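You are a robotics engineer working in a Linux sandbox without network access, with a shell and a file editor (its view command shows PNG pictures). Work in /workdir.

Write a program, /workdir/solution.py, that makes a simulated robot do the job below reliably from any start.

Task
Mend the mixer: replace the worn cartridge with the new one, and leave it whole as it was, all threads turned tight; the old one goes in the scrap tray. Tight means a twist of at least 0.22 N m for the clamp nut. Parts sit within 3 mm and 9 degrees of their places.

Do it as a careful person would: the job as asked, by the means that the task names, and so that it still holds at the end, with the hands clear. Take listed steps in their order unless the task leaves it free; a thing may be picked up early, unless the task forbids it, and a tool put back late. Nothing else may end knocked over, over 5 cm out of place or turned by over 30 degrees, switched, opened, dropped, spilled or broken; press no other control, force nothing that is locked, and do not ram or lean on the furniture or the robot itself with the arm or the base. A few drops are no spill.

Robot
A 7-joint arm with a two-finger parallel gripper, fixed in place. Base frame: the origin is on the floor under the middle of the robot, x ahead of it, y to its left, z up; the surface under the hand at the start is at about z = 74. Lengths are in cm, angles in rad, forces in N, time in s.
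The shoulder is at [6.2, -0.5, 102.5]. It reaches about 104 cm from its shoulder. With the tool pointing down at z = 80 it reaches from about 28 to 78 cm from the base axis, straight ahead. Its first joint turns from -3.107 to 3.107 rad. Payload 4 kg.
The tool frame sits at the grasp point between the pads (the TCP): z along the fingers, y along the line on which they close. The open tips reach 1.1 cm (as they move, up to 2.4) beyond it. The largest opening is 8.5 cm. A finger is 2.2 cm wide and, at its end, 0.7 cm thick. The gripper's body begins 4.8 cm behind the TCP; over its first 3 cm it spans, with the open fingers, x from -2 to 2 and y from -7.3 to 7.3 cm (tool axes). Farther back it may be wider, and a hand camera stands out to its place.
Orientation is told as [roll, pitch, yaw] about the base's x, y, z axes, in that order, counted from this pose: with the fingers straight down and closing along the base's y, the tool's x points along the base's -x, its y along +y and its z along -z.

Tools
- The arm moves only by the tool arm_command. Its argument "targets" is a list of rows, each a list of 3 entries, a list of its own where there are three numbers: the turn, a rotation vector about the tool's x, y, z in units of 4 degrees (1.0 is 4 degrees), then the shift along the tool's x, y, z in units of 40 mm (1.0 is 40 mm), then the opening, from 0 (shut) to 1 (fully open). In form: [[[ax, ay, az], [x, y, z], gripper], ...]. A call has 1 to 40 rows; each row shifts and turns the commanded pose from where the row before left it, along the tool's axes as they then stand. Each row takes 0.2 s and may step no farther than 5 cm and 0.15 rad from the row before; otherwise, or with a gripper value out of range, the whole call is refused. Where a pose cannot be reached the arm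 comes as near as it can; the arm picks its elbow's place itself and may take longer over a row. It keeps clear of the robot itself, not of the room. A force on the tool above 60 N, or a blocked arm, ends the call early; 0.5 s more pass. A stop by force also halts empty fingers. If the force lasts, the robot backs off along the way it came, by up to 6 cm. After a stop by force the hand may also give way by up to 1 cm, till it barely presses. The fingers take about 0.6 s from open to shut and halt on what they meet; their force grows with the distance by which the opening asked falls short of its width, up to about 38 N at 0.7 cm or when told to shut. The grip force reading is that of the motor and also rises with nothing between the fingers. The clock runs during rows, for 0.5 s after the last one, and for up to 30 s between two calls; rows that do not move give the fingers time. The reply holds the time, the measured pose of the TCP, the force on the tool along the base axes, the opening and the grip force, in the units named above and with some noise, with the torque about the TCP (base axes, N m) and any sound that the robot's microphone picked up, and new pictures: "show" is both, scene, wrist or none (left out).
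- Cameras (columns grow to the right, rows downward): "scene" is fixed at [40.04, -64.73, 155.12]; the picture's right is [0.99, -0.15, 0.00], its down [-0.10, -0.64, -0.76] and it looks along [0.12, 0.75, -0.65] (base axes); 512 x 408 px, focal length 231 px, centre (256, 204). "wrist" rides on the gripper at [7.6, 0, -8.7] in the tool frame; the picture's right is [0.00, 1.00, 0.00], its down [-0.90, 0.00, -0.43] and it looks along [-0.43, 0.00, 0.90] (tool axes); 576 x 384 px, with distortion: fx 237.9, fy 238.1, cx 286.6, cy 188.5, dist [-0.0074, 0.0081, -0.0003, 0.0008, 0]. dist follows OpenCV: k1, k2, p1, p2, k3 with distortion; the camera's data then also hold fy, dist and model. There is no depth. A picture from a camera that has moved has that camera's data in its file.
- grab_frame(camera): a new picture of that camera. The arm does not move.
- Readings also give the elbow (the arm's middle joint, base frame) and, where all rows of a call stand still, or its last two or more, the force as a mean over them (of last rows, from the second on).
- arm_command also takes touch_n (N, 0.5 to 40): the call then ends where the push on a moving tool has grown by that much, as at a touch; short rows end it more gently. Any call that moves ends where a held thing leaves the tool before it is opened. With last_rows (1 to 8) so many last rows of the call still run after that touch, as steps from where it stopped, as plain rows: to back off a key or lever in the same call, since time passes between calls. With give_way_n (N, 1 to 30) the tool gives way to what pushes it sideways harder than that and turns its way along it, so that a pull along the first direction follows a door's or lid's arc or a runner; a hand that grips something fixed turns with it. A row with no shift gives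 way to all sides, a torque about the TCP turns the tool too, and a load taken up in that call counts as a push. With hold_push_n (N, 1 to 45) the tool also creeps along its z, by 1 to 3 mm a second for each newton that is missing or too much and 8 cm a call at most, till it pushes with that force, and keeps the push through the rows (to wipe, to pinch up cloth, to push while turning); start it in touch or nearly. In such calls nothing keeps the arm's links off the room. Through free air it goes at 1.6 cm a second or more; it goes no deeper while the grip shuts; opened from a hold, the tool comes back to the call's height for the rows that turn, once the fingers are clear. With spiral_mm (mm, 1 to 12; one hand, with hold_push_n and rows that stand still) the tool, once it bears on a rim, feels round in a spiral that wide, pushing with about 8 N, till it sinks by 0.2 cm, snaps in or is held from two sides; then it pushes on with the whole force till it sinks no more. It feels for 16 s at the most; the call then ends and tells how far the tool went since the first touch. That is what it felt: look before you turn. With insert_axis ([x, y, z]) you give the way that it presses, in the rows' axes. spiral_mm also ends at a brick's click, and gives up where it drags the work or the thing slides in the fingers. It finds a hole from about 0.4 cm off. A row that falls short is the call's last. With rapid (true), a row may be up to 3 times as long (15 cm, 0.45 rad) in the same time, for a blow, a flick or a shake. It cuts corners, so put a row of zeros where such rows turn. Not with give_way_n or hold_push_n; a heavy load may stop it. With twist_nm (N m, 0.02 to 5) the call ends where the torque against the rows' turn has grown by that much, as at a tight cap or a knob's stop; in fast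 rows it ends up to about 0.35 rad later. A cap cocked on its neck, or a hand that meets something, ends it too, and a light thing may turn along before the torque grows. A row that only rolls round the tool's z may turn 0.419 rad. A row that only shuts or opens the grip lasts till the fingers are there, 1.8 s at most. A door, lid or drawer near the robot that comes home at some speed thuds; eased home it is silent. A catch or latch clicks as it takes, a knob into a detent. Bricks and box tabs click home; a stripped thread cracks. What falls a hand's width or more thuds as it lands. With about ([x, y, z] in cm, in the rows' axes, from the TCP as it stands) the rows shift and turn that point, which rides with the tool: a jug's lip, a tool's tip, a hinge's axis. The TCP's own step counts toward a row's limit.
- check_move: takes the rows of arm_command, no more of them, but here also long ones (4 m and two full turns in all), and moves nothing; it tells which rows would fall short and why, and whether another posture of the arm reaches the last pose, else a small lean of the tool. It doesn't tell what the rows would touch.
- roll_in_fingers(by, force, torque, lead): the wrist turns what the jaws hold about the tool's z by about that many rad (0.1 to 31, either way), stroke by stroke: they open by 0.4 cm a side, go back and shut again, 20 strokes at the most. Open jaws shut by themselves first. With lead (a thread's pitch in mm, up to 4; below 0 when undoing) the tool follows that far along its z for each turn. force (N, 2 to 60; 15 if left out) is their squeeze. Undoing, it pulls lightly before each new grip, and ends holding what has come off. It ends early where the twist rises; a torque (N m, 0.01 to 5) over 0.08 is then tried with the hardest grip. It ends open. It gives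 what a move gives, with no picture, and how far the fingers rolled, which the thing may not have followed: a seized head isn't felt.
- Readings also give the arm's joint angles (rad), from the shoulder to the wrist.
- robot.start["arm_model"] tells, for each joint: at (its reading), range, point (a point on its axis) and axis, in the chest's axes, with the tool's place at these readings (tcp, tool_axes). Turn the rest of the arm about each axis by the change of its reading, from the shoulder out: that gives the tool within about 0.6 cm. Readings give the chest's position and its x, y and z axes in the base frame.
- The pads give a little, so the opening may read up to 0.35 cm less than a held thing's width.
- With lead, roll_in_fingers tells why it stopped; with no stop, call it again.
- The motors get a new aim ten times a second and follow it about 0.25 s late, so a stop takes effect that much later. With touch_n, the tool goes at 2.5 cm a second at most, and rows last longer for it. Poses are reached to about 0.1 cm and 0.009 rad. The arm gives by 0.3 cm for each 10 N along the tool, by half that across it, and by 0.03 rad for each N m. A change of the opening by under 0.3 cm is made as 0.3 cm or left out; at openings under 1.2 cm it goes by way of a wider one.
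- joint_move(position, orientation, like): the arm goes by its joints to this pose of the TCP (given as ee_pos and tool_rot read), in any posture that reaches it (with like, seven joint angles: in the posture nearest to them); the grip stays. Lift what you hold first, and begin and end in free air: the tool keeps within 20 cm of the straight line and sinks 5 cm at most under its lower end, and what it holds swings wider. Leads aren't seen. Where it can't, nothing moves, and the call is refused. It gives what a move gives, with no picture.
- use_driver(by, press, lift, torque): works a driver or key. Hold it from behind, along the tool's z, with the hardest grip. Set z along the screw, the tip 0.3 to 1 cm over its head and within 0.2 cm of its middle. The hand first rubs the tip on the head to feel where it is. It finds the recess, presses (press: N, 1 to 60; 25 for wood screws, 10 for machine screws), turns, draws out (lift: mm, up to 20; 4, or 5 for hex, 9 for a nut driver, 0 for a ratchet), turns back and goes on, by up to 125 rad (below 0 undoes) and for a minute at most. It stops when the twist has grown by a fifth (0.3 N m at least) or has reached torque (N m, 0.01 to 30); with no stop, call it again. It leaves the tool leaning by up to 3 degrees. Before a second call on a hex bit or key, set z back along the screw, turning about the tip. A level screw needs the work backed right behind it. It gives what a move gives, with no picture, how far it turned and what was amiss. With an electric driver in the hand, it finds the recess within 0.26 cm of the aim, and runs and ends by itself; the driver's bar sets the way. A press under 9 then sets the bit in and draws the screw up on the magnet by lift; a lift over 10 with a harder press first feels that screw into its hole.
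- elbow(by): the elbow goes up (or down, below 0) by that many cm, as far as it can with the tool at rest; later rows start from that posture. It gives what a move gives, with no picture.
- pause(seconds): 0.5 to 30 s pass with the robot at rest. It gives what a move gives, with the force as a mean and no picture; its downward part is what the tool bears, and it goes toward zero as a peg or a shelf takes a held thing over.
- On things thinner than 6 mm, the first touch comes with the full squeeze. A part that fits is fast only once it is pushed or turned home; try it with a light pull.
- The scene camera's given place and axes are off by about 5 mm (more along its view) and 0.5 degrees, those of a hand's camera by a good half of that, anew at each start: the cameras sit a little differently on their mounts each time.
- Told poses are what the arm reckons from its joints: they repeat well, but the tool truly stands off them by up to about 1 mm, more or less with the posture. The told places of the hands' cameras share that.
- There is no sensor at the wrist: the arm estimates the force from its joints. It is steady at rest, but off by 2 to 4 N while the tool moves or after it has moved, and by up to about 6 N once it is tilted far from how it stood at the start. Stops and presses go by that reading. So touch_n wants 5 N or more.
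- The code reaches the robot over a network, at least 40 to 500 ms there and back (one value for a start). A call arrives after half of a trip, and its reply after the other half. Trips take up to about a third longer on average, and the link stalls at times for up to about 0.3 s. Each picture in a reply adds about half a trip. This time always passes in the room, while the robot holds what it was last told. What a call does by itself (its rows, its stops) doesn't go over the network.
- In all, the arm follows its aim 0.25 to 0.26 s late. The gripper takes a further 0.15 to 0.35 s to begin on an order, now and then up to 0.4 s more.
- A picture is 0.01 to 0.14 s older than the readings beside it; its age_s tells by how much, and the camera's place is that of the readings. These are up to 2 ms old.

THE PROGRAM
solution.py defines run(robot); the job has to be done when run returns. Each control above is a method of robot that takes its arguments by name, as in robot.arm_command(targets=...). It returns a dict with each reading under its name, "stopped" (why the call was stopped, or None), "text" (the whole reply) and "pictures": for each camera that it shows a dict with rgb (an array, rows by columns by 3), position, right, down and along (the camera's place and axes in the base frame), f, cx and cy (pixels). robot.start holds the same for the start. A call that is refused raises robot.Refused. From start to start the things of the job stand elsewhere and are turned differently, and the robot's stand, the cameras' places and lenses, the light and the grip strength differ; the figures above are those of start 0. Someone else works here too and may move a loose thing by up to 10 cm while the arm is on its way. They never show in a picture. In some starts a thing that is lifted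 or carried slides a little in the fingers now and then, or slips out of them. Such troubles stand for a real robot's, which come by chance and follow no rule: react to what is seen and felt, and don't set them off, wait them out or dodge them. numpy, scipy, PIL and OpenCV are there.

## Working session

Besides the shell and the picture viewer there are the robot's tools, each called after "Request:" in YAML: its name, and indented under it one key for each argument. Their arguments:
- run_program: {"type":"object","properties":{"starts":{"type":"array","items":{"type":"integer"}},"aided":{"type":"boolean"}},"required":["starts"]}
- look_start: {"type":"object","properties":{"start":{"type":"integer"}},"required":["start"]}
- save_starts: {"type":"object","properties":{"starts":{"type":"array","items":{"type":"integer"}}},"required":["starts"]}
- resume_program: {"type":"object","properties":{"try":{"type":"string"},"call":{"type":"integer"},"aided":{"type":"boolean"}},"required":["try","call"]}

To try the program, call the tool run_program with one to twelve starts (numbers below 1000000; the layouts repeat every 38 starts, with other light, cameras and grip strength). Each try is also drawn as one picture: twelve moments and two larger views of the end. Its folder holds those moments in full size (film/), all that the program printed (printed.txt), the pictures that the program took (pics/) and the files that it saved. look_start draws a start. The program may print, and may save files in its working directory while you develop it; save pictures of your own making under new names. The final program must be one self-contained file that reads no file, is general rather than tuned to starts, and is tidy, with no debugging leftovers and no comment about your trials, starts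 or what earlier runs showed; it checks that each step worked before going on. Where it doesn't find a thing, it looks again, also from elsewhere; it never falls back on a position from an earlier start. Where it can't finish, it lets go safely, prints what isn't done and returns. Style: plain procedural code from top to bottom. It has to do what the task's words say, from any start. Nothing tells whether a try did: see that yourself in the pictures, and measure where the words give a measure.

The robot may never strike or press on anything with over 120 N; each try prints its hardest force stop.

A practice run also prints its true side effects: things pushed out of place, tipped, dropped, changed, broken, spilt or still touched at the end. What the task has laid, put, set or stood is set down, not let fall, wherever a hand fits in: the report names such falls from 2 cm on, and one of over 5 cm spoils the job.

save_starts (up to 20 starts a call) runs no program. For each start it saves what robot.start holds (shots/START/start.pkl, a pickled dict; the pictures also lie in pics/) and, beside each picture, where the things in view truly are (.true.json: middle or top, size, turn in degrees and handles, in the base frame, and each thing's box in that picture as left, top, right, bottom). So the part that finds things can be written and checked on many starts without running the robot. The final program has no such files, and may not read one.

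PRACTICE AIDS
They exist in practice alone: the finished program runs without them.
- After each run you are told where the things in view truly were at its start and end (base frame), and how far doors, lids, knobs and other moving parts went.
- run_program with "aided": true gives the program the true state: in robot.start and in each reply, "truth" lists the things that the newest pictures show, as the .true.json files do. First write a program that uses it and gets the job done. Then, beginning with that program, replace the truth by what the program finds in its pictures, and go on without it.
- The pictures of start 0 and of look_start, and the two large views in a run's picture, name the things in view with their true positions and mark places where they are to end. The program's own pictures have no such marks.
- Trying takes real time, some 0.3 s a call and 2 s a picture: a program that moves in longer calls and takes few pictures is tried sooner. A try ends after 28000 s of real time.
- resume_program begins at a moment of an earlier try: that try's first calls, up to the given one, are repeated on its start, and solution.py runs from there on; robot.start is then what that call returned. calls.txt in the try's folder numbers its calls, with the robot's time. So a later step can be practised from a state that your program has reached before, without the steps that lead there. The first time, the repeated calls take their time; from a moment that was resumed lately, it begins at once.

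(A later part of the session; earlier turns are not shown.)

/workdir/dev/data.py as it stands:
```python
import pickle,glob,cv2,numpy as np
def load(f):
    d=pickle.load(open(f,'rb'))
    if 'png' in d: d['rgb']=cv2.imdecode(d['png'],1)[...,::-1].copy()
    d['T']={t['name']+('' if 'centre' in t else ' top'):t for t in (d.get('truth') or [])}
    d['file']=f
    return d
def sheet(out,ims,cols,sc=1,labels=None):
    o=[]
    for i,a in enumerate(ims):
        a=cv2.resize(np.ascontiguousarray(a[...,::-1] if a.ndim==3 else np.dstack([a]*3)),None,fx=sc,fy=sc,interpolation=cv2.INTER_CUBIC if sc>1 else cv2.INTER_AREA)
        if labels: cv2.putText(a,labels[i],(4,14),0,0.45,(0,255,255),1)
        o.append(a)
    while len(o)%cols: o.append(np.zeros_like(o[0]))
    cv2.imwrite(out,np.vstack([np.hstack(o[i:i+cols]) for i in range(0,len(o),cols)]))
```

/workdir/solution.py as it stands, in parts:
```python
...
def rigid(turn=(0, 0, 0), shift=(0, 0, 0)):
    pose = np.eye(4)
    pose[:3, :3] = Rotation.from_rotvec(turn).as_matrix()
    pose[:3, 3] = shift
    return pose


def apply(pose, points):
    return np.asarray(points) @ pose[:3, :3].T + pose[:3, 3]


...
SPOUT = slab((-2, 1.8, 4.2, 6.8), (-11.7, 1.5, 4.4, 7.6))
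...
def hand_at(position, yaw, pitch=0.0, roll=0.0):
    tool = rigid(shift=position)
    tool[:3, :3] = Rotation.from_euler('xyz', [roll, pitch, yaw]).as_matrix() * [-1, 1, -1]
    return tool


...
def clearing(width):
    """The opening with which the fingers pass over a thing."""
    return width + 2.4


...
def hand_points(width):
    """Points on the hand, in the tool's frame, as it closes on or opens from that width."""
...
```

```bash
cd /workdir && ls runs/032_start5004 runs/032_start5004/pics | head -30; sed -n '1,3p' runs/032_start5004/calls.txt | cut -c1-300; sed -n '135,165p' runs/032_start5004/calls.txt | cut -c1-260; echo; grep -n -B3 -A22 "PLAN new" runs/029_start26/log.txt | cut -c1-220 | head -50
```

```text
runs/032_start5004:
calls.txt
film
film.png
pics
printed.txt
solution.py

runs/032_start5004/pics:
000_scene.json
000_scene.png
000_wrist.json
000_wrist.png
003_wrist.json
003_wrist.png
005_wrist.json
005_wrist.png
007_wrist.json
007_wrist.png
009_wrist.json
009_wrist.png
012_wrist.json
012_wrist.png
014_wrist.json
014_wrist.png
016_wrist.json
016_wrist.png
019_wrist.json
019_wrist.png
021_wrist.json
1 8.0 s joint_move
2 8.1 s grab_frame
3 9.7 s arm_command
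135 382.9 s arm_command
136 387.9 s arm_command
137 389.2 s arm_command
138 391.4 s arm_command
139 392.8 s arm_command
140 394.5 s arm_command
141 394.6 s grab_frame
142 397.5 s arm_command
143 397.5 s grab_frame
144 401.3 s arm_command
145 401.4 s grab_frame
146 404.3 s arm_command
147 404.3 s grab_frame
148 411.2 s arm_command
149 412.9 s arm_command
150 415.5 s arm_command
151 415.8 s grab_frame
152 417.6 s arm_command
153 421.5 s arm_command
154 423.2 s arm_command
155 424.8 s arm_command
156 428.6 s arm_command
157 428.7 s grab_frame
158 431.6 s arm_command
159 431.7 s grab_frame
160 434.5 s arm_command
161 436.1 s arm_command
162 438.7 s arm_command
163 438.8 s grab_frame
164 440.7 s arm_command
165 444.3 s arm_command

205-   way [0. 0. 1.] 0.96 0.73 [63.03  4.96]
206-   way [1. 0. 0.] 0.28 0.17 [63.77  0.82]
207-SIGHT new cartridge merit 0.82 up [0. 0. 1.] [63.03  4.96] err [ 0.02  0.04 -0.03] yaw err 0.2 true tilt 0
208:PLAN new cartridge [62.56  5.54 81.61  5.4  -0.61 -0.  ] -> [45.87 27.65 81.61  4.19 -0.61 -0.  ]
209-      . travel<pick_up t 463.4 p [62.53, 5.56, 93.51] [-0.002, -0.001, -0.885] F [-0.3, -0.2, -0.1] w 3.44 j [-0.1  0.8 -0.5  1.2  0.3  1.3  1.9]  ['stops so far: 1']
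210-      . travel<pick_up t 465.2 p [62.55, 5.52, 93.5] [0.002, -0.611, -0.89] F [2.4, 1.6, -0.3] w 3.44 j [ 0.3  0.6 -0.2  1.6  0.9  1.   1.3]  ['stops so far: 1']
211-      . pick_up<move_aside t 467.9 p [62.55, 5.54, 88.54] [0.0, -0.611, -0.888] F [-0.9, -0.2, -1.5] w 3.44 j [ 0.3  0.7 -0.2  1.6  0.9  0.9  1.2]  ['stops so far: 1']
212-      . picture 46 pick_up-move_aside
213-   hover share 0.72
214-      . lower<grasp t 470.2 p [62.61, 5.47, 85.57] [0.0, -0.611, -0.89] F [1.3, 0.7, -0.5] w 3.44 j [ 0.3  0.7 -0.1  1.7  1.   0.8  1.1]  ['stops so far: 1']
215-      . lower<grasp t 474.3 p [62.61, 5.33, 82.11] [0.0, -0.611, -0.892] F [3.3, -0.9, -1.2] w 3.4 j [ 0.3  0.8 -0.1  1.7  1.   0.8  1. ] stopped in row 16: the force on the tool changed by as much as was ask ['stops
216-      . grasp<pick_up t 475.8 p [62.64, 5.44, 82.14] [0.0, -0.611, -0.883] F [3.4, -1.2, -0.9] w 1.0 j [ 0.3  0.8 -0.1  1.7  1.   0.8  1.1]  ['stops so far: 1']
217-      . travel<put_down t 477.7 p [62.56, 5.42, 93.54] [0.0, -0.611, -0.885] F [1.9, 0.6, -1.1] w 1.0 j [ 0.3  0.6 -0.2  1.6  0.9  1.   1.3]  ['stops so far: 1']
218-      . travel<put_down t 479.4 p [62.66, 5.49, 93.46] [-0.005, -0.002, -0.885] F [1.5, 1.1, 0.2] w 1.0 j [-0.1  0.8 -0.5  1.2  0.3  1.3  1.9]  ['stops so far: 1']
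219-      . travel<put_down t 482.1 p [45.77, 27.5, 93.52] [0.005, 0.0, -2.096] F [2.1, 0.8, -2.6] w 1.0 j [ 0.5  0.5 -0.2  1.5  0.1  1.1  0.3]  ['stops so far: 1']
220-      . picture 47 put_down-move_aside
221-      . put_down<move_aside t 484.2 p [45.82, 27.55, 93.57] [0.0, -0.609, -2.094] F [0.5, -0.3, -1.2] w 1.0 j [ 0.7  1.  -0.1  0.9  0.3  1.9  0.3]  ['stops so far: 1']
222-      . lower<put_down t 487.9 p [45.76, 27.52, 86.0] [0.0, -0.613, -2.094] F [2.1, 0.6, -1.4] w 1.0 j [ 0.7  1.  -0.1  0.9  0.3  1.8  0.3]  ['stops so far: 1']
223-      . lower<put_down t 492.5 p [45.69, 27.49, 82.06] [0.0, -0.613, -2.094] F [1.8, 0.4, -1.1] w 1.0 j [ 0.7  1.1 -0.1  1.   0.3  1.7  0.2] stopped in row 19: the force on the tool changed by as much as was ask ['st
224-   put down new cartridge -0.05
225-      . let_go<put_down t 494.1 p [45.7, 27.49, 82.06] [0.0, -0.613, -2.094] F [1.9, 0.6, -1.0] w 3.37 j [ 0.7  1.1 -0.1  1.   0.3  1.7  0.2]  ['stops so far: 1']
226-      . put_down<move_aside t 496.6 p [46.84, 29.42, 85.26] [0.0, -0.613, -2.094] F [-0.4, -1.2, -1.7] w 3.37 j [ 0.7  1.1 -0.1  0.8  0.3  1.8  0.3]  ['stops so far: 1']
227-      . travel<look_from t 498.4 p [46.85, 29.45, 93.5] [0.0, -0.613, -2.094] F [3.0, -0.9, -2.9] w 3.4 j [ 0.7  1.  -0.1  0.7  0.3  2.   0.3]  ['stops so far: 1']
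228-      . travel<look_from t 500.6 p [46.84, 29.41, 93.57] [0.002, -0.002, -2.092] F [1.2, 0.4, -1.2] w 8.51 j [ 0.5  0.6 -0.2  1.5  0.1  1.1  0.3]  ['stops so far: 1']
229-      . travel<look_from t 502.1 p [39.17, 22.62, 93.44] [-0.003, 0.006, -2.543] F [0.9, 0.0, -0.3] w 8.51 j [ 0.5  0.3 -0.1  1.8  0.1  1.  -0.1]  ['stops so far: 1']
230-      . picture 48 look_from-inspect
--
233-   way [0. 0. 1.] 0.96 0.76 [45.29 26.86]
234-   way [1. 0. 0.] 0.22 0.19 [43.48 29.83]
235-SIGHT new cartridge merit 0.83 up [0. 0. 1.] [45.29 26.86] err [ 0.01  0.03 -0.02] yaw err -0.3 true tilt 0
236:PLAN new cartridge [45.29 26.86 81.85  2.61  0.    0.  ] -> [72.5   9.   88.85  4.71 -0.    0.  ]
237-      . travel<pick_up t 511.0 p [45.27, 26.87, 93.46] [-0.002, -0.002, 2.611] F [0.4, 1.2, -0.7] w 3.37 j [ 0.7  0.5  0.2  1.6 -0.1  1.1 -1.1]  ['stops so far: 1']
238-      . pick_up<install t 513.7 p [45.31, 26.9, 88.76] [0.0, -0.002, 2.614] F [1.1, 0.5, -0.2] w 3.37 j [ 0.7  0.6  0.1  1.6 -0.1  0.9 -1. ]  ['stops so far: 1']
239-      . picture 50 pick_up-install
240-   hover share 0.94
241-      . lower<grasp t 516.2 p [45.26, 26.87, 85.91] [0.0, -0.002, 2.614] F [0.2, 2.3, -0.2] w 3.37 j [ 0.7  0.6  0.1  1.7 -0.1  0.9 -1. ]  ['stops so far: 1']
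242-      . lower<grasp t 520.3 p [45.22, 26.92, 81.79] [-0.002, -0.002, 2.614] F [1.3, -0.5, -0.9] w 3.37 j [ 0.7  0.7  0.1  1.7 -0.1  0.8 -1. ]  ['stops so far: 1']
243-      . grasp<pick_up t 521.8 p [45.27, 26.91, 81.82] [-0.002, -0.002, 2.614] F [1.3, -0.4, -1.6] w 1.0 j [ 0.7  0.7  0.1  1.7 -0.1  0.8 -1. ]  ['stops so far: 1']
244-      . travel<mount t 523.7 p [45.23, 26.85, 93.6] [-0.002, 0.0, 2.614] F [0.8, 0.8, -1.9] w 1.0 j [ 0.7  0.5  0.2  1.6 -0.1  1.1 -1. ]  ['stops so far: 1']
245-      . travel<mount t 527.4 p [72.49, 8.95, 93.44] [0.002, 0.002, -1.573] F [1.2, -0.8, -1.0] w 1.0 j [ 0.1  1.  -0.3  0.6  0.2  1.6  1.4]  ['stops so far: 1']
246-      . lower<mount t 530.5 p [72.5, 8.99, 91.42] [0.003, 0.0, -1.574] F [1.0, 1.2, 1.6] w 1.0 j [ 0.1  1.  -0.3  0.6  0.2  1.5  1.3] stopped in row 12: the force on the tool changed by as much as was ask ['stops so 
247-   entry new cartridge 2.63
248-      . mount<install t 534.2 p [72.54, 8.95, 88.8] [0.01, 0.0, -1.574] F [-9.6, -0.6, 34.7] w 1.0 j [ 0.1  1.  -0.3  0.7  0.2  1.4  1.3]  ['stops so far: 1']
249-   pushed 0.01
250-      . let_go<mount t 536.7 p [72.54, 8.95, 88.79] [0.005, 0.0, -1.574] F [0.2, 0.5, -0.6] w 3.37 j [ 0.1  1.  -0.3  0.7  0.2  1.4  1.3]  ['stops so far: 1']
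251-      . mount<install t 538.5 p [72.52, 8.91, 90.69] [0.002, 0.0, -1.567] F [-0.8, -1.0, -1.0] w 3.37 j [ 0.1  1.  -0.3  0.6  0.2  1.5  1.4]  ['stops so far: 1']
252-      . mount<install t 540.1 p [72.56, 8.93, 93.5] [0.005, 0.002, -1.578] F [-0.8, 0.0, -2.0] w 3.37 j [ 0.1  1.  -0.3  0.6  0.2  1.6  1.4]  ['stops so far: 1']
253-      . travel<feel_top t 543.2 p [72.5, 9.03, 93.44] [-0.002, 0.002, 3.138] F [0.3, 1.1, -1.9] w 0.0 j [ 0.1  1.  -0.   0.6  0.   1.6 -0.1]  ['stops so far: 1']
254-      . feel_top<mount t 544.8 p [72.5, 9.03, 93.43] [-0.002, 0.002, 3.14] F [0.3, 1.0, -2.0] w 0.0 j [ 0.1  1.  -0.   0.6  0.   1.6 -0.1]  ['stops so far: 1']
255-      . lower<feel_top t 548.0 p [72.52, 9.04, 91.16] [0.0, 0.0, 3.14] F [-1.3, -1.6, -1.3] w 0.0 j [ 0.1  1.  -0.   0.6  0.   1.5 -0.1] stopped in row 12: the force on the tool changed by as much as was ask ['stops 
```

View /workdir/runs/032_start5004/film.png

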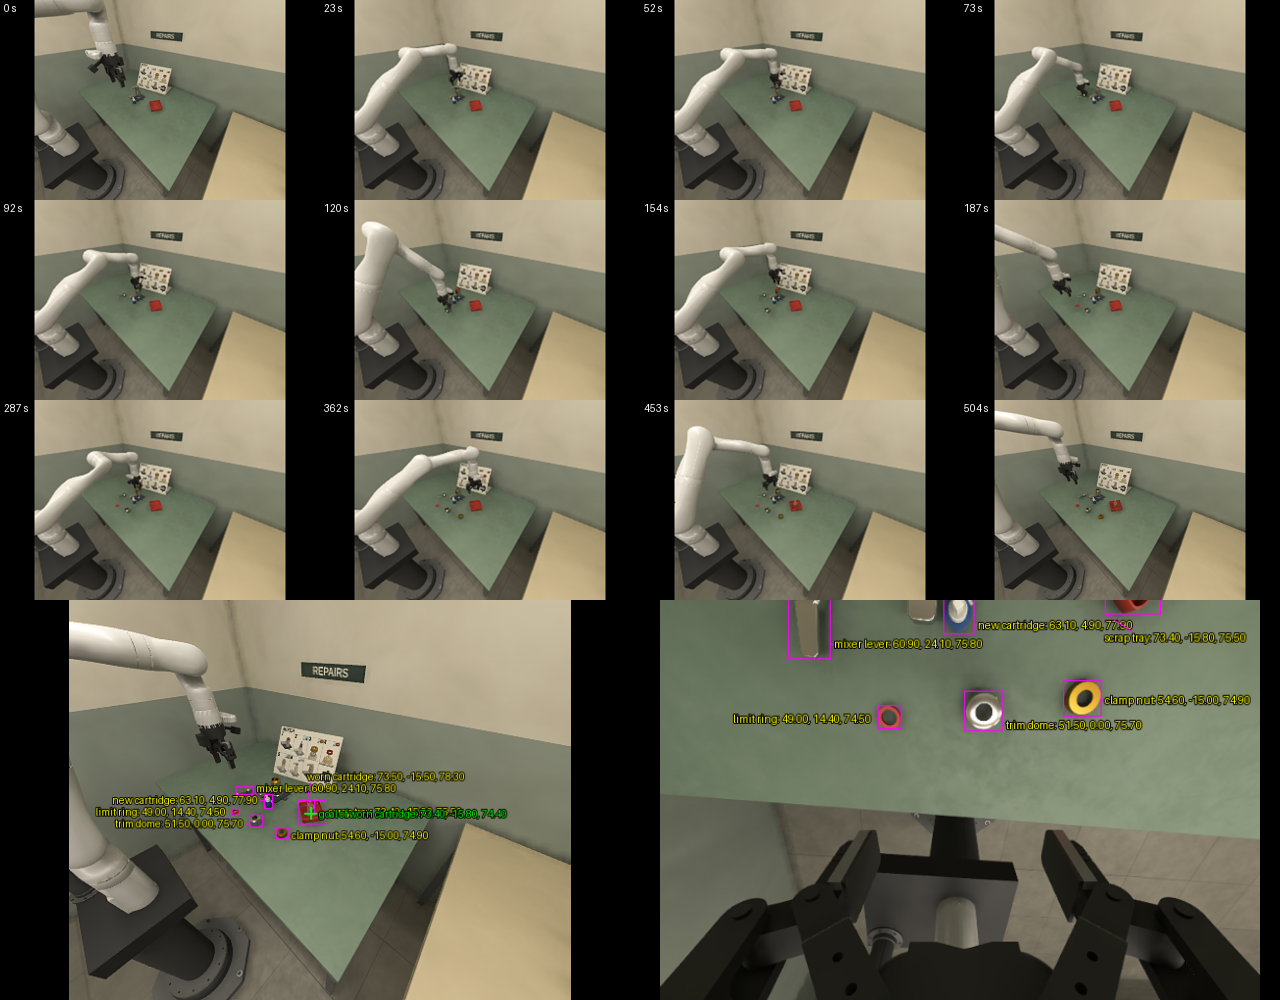

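```bash
cd /workdir && cat dev/off.py | head -40; cat dev/mc.py; cat > /tmp/c.py <<'E'
exec(open('solution.py').read())
from scipy.spatial import ConvexHull
mixer=rigid(shift=(72.5,9,74))
H=ConvexHull(apply(mixer,SPOUT)).equations
def dense(w):
    half=clearing(w)/2
    S=np.array([(2.4,1.1,half,half+0.7),(-1.3,1.1,half,half+0.7)])
    return np.array([(x,s*y,z) for z,wi,i,o in np.linspace(*S,30) for s in(-1,1) for x in np.linspace(-wi,wi,9) for y in np.linspace(i,o,4)])
for dz in (1.5,1,0.7,0.5,0):
    tool=hand_at([62.56,5.54,81.61+dz],5.4,-0.61)
    out=[]
    for P in (hand_points(1.0),dense(1.0)):
        d=(apply(tool,P)@H[:,:3].T+H[:,3]).max(1); out+=[round(d.min(),2),P[d.argmin()].round(1)]
    print(dz,*out)
E
python /tmp/c.py; cat runs/032_start5008/calls.txt | sed -n '125,215p' | tr '\n' ';' | sed 's/ s arm_command/a/g; s/ s grab_frame/G/g'
```

```text
import glob,sys,numpy as np,cv2
sys.path.insert(0,'dev')
from data import load as dload, sheet
exec(''.join(l for f in sorted(glob.glob('src/p*.py')) for l in open(f) if '#DEV' not in l))
np.set_printoptions(precision=2,suppress=True,linewidth=200)
PAL=np.uint8([(60,140,60),(70,70,110),(230,230,230),(220,40,40),(220,170,30),(40,80,230),(0,0,0),(255,0,255),(0,0,0)])
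def pic(run,n): return dload(glob.glob(f'runs/{run}/{n:03d}_*.pkl')[0])
def restore(d):
    state.camera=d['mount']; state.mixer=d['mixer']; state.poses=dict(d['poses']); state.failed=[]; state.mounted=d.get('mounted',{})
    state.load=d['load'] and SimpleNamespace(**d['load']); state.reading=d
    state.bare=np.ones((241,241),bool)
def relook(d,name):
    global snap
    restore(d); snap=lambda: prepared(d)
    return look(name)
def draw(view,shape,pose,im=None,col=(255,255,0)):
    im=view['rgb'].copy() if im is None else im
    pts,_=outline(view,shape,pose)
    if len(pts):
        for x,y in np.round(project(view,apply(pose,pts))).astype(int):
            if 0<=x<im.shape[1] and 0<=y<im.shape[0]: im[y,x]=col
    return im
# offline: park the parts as the program would, move one at random, and see whether the planner gets at it
exec(open('dev/off.py').read())
import collections,time
rng=np.random.default_rng(1); N=int(sys.argv[1]); res=collections.Counter()
if len(sys.argv)>3: exec(sys.argv[3])
def solve(name,w,pose):
    tag=''
    for n in range(7):
        state.poses[name]=pose
        c=plan_onward(name,w,pose)
        if c and w.then is None: return tag or 'ok'
        if not c:
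            c=plan_shift(name,w,pose); tag+='s' if c else ''
        if not c:
            if under_spout(name,pose) and (p:=plan_draw(name,w,pose)): pose=shifted(pose,(p[-1]-p[0])[:3,3]); tag+='d'; continue
            if p:=plan_push(name,pose): pose=shifted(pose,4*unit((p[-1]-p[0])[:3,3])); tag+='p'; continue
            for o,q in list(state.poses.items()):
                if o!=name and tray_margin(q[:3,3])<0 and norm((q-pose)[:3,3])<10 and (c:=plan_shift(o,PARTS[o].rests[0],q)): state.poses[o]=c.goal; tag+='n'; break
            else: return 'X'
            continue
        goal=c.goal; w=max(PARTS[name].rests,key=lambda x:x.up@goal[2,:3])
        if name=='lever' and goal[2,2]>0.8: w=PARTS[name].rests[0]
        fix=Rotation.align_vectors([UP],[goal[:3,:3]@w.up])[0].as_rotvec()
        pose=rigid(fix,goal[:3,3])@shifted(goal,-goal[:3,3]); pose[2,3]+=74-apply(pose,corners_of(PARTS[name].shape))[:,2].min()
    return 'L'
def free(name,pose):
    img=np.zeros((241,241),np.uint8); top=apply(pose,corners_of(PARTS[name].shape))[:,2].max()
    for o,shape,q in things():
        for _,c in shape:
            if o!=name and apply(q,c)[:,2].min()<top: fill(img,cells(apply(q,c)),1)
    me=np.zeros_like(img); fill(me,cells(apply(pose,corners_of(PARTS[name].shape))),1)
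    return not (img&me).any()
for run in sys.argv[2].split(','):
    fs=sorted(glob.glob(f'runs/{run}/*.pkl')); ds=[dload(f) for f in fs]
    k=next(i for i,d in enumerate(ds) if 'new cartridge' in d['poses'] and 'scrap tray' in d['poses'])
    restore(ds[k]); state.mounted=dict.fromkeys(['lever','trim dome'],0); state.load=None; state.bare[:]=False
    for d in ds[:k]: note_bare(prepared(d))
    bare0=state.bare.copy()
    for name in ('lever','trim dome','limit ring','clamp nut'):
        way=PARTS[name].rests[0]; pose=seat_of(name); tool=hand_at(apply(pose,way.centre)+way.depth*UP,heading(state.mixer)+np.pi)
        state.poses[name]=best_goal(on_table(name,UP),inv(tool)@pose,hand_points(way.width),height_map())[1]
    for d in ds[k:]: note_bare(prepared(d))
    base=dict(state.poses); print(run,{n[:8]:np.round(apply(inv(state.mixer),p[:3,3])[:2]).astype(int).tolist() for n,p in base.items()})
    order=['new cartridge','clamp nut','limit ring','trim dome','lever']
    for i,name in enumerate(order):
        for _ in range(N):
            state.poses={n:p for n,p in base.items() if n not in order[:i]}
            state.mounted=dict.fromkeys(order[:i],0)
            while 1:
                pose=shifted(base[name],rng.uniform(4,10)*level(rng.uniform(0,6.28)))
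                if free(name,pose): break
            r=solve(name,PARTS[name].rests[0],pose); res[r]+=1
            if r in 'XL': print('   ',r,name,np.round(apply(inv(state.mixer),pose[:3,3])[:2],1),round(reach_of(pose[:3,3])),under_spout(name,pose))
print(res)
1.5 0.67 [1.1 2.4 2.4] 0.19 [1.1 2.4 1.3]
1 0.67 [1.1 2.4 2.4] 0.02 [1.1 2.4 0.9]
0.7 0.67 [1.1 2.4 2.4] -0.09 [1.1 2.4 0.6]
0.5 0.67 [1.1 2.4 2.4] -0.15 [1.1 2.4 0.4]
0 0.61 [ 1.1  1.7 -1.3] -0.35 [ 1.1  2.4 -0. ]
125 345.4a;126 347.8a;127 350.5a;128 351.9a;129 352.0G;130 355.0a;131 355.1G;132 358.5a;133 358.6G;134 362.2a;135 362.3G;136 366.0a;137 370.4a;138 372.0a;139 376.4a;140 378.5a;141 378.5G;142 380.2a;143 383.9a;144 386.8a;145 388.4a;146 390.6a;147 394.2 s pause;148 396.4a;149 396.5G;150 399.3a;151 399.4G;152 403.1a;153 404.5a;154 407.5a;155 408.6a;156 410.4a;157 410.5G;158 413.4a;159 413.5G;160 416.4a;161 416.4G;162 420.6a;163 420.7G;164 423.7a;165 423.8G;166 426.0a;167 431.8a;168 435.6a;169 442.2a;170 444.6a;171 447.2a;172 447.3G;173 450.2a;174 450.3G;175 453.8a;176 453.9G;177 456.7a;178 456.8G;179 460.3a;180 460.4G;181 463.3a;182 463.3G;183 465.7a;184 471.3a;185 475.3a;186 482.3a;187 484.7a;188 487.3a;189 487.4G;190 490.4a;191 490.5G;192 494.2a;193 494.3G;194 497.2a;195 497.2G;196 500.5a;197 500.6G;198 503.6a;199 503.7G;200 507.3a;201 511.6a;202 511.7G;203 513.8a;204 517.8a;205 519.2a;206 521.6a;207 523.3a;208 523.4G;209 524.2a;210 529.6a;211 532.9a;212 534.5a;213 536.6a;214 538.4a;215 539.8a;
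```

View /workdir/runs/032_start5008/film.png

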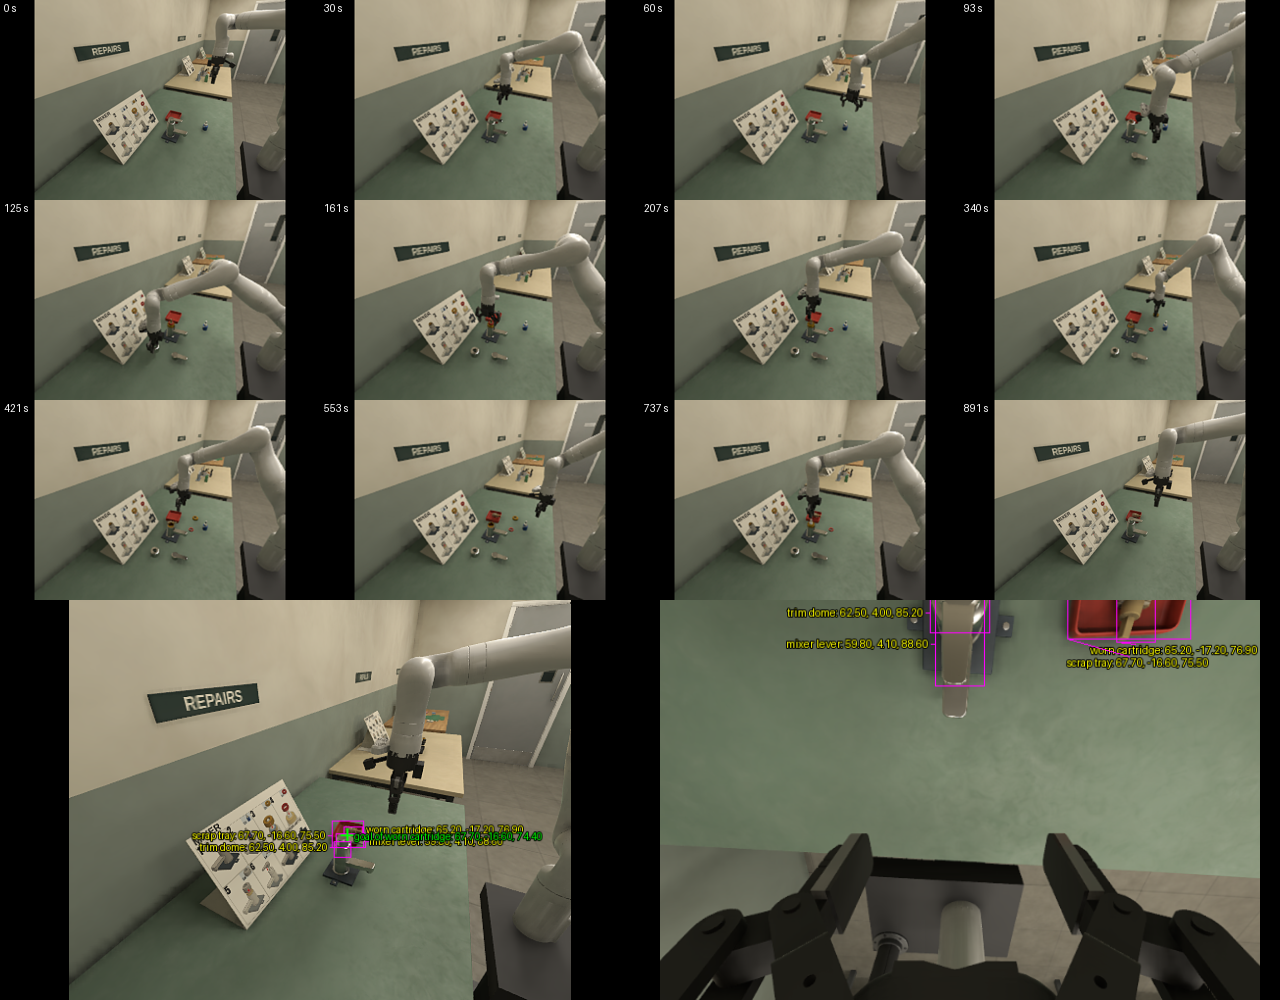

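```bash
cd /workdir && ls runs/032_start5008/pics/*.png | sed 's/.*\///; s/_wrist.png//' | tr '\n' ' '; sed -n '215,240p' runs/032_start5008/calls.txt | tr '\n' ';' | sed 's/ s arm_command/a/g; s/ s grab_frame/G/g'; python - <<'E'
import cv2,glob,numpy as np,re
fs=[f for f in sorted(glob.glob('runs/032_start5008/pics/*_wrist.png')) if 130<=int(f.split('/')[-1][:3])<=222]
ims=[]
for f in fs:
    im=cv2.imread(f)[:300,60:520].copy(); im=cv2.resize(im,None,fx=0.66,fy=0.66,interpolation=cv2.INTER_AREA); cv2.putText(im,f.split('/')[-1][:3],(3,14),0,0.5,(0,255,255),1); ims.append(im)
while len(ims)%5: ims.append(0*ims[0])
cv2.imwrite('/tmp/s.png',np.vstack([np.hstack(ims[i:i+5]) for i in range(0,len(ims),5)]))
E
```

```text
000_scene.png 000 003 005 007 009 012 014 016 019 021 023 026 028 031 033 035 038 040 043 045 048 056 067 069 079 089 091 095 097 099 101 104 106 108 111 113 123 132 134 149 158 160 163 165 172 180 183 189 191 193 196 198 206 208 210 212 214 216 224 226 228 231 233 235 238 244 253 255 257 259 262 264 267 286 288 291 315 317 320 338 340 343 361 363 366 215 539.8a;216 539.9G;217 542.7a;218 542.8G;219 546.1a;220 546.2G;221 549.0a;222 549.1G;223 552.6a;224 552.7G;225 555.5a;226 555.6G;227 561.3a;228 564.6a;229 564.7G;230 567.3a;231 571.1a;232 572.5a;233 575.0a;234 577.8a;235 580.5a;236 584.1a;237 586.4a;238 588.0a;239 589.2a;240 590.5a;
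```

View /tmp/s.png

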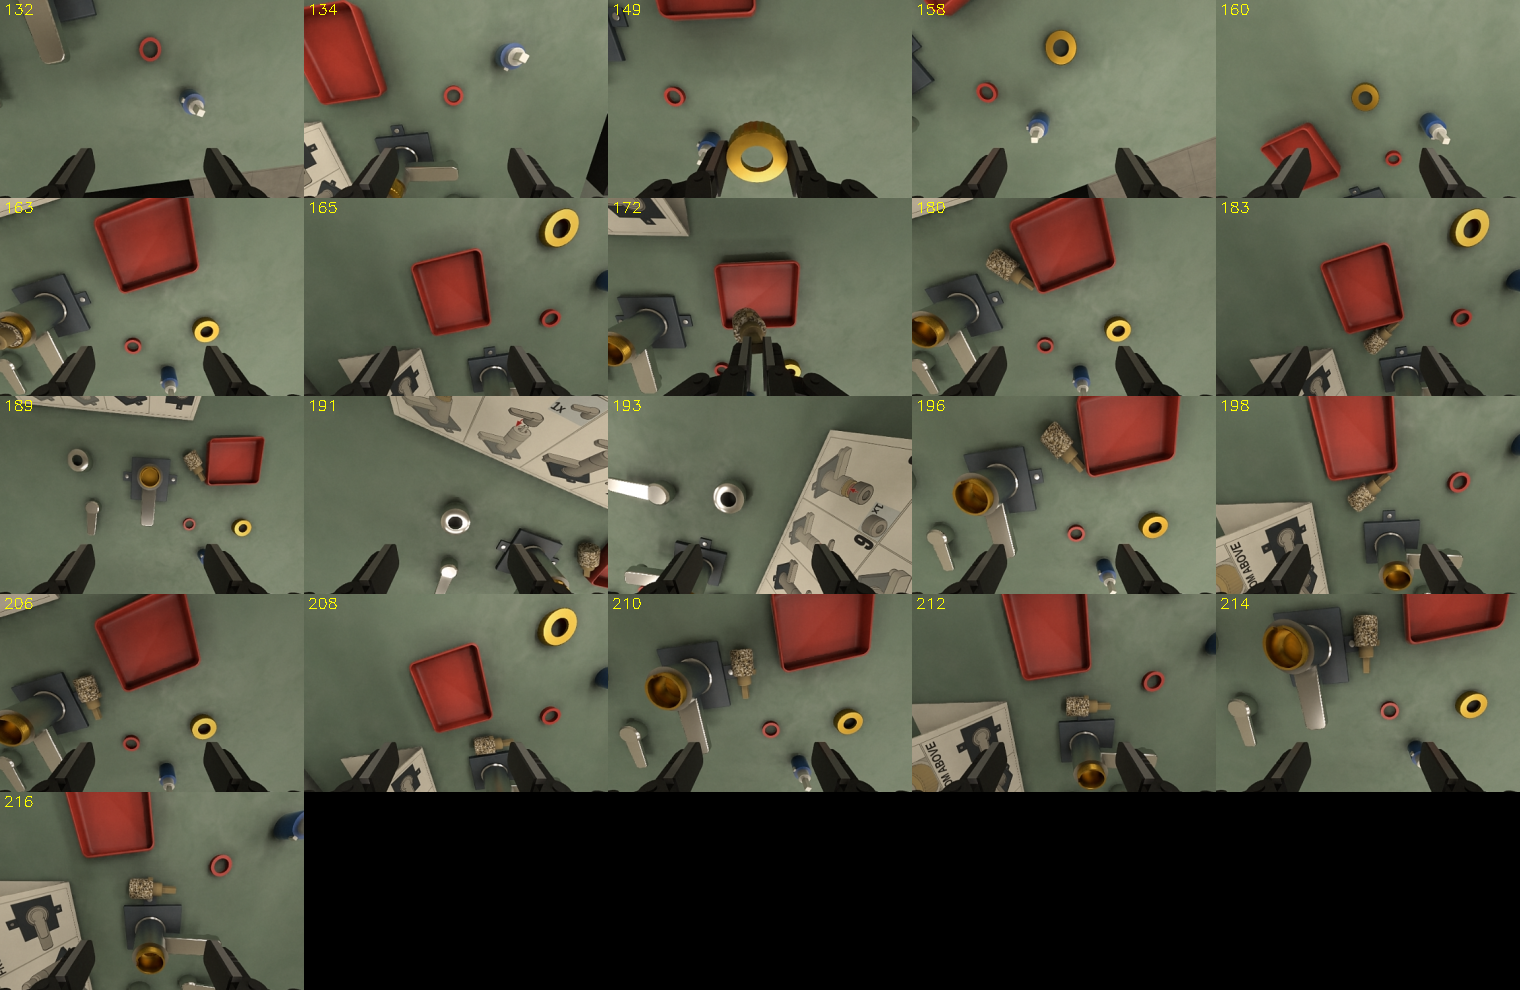

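```bash
cd /workdir && python - <<'E'
import cv2,glob,numpy as np,json
ims=[]
for f in ['runs/032_start5008/pics/172_wrist.png']+[sorted(glob.glob('runs/032_start5000/pics/*_wrist.png'))[42]]:
    im=cv2.imread(f)[60:300,170:400]; ims.append(cv2.resize(im,None,fx=1.8,fy=1.8,interpolation=cv2.INTER_CUBIC))
top=np.hstack(ims); row=[]
for n in (224,226,228,231,233,235,238,244,253,255,257,259):
    f=f'runs/032_start5008/pics/{n}_wrist.png'
    im=cv2.imread(f)[:300,60:520].copy(); im=cv2.resize(im,None,fx=0.75,fy=0.75,interpolation=cv2.INTER_AREA); cv2.putText(im,str(n),(3,14),0,0.5,(0,255,255),1); row.append(im)
g=np.vstack([np.hstack(row[i:i+4]) for i in range(0,12,4)])
top=np.pad(top,((0,0),(0,g.shape[1]-top.shape[1]),(0,0)))
cv2.imwrite('/tmp/s.png',np.vstack([top,g]))
E
```

```text
(no output)
```

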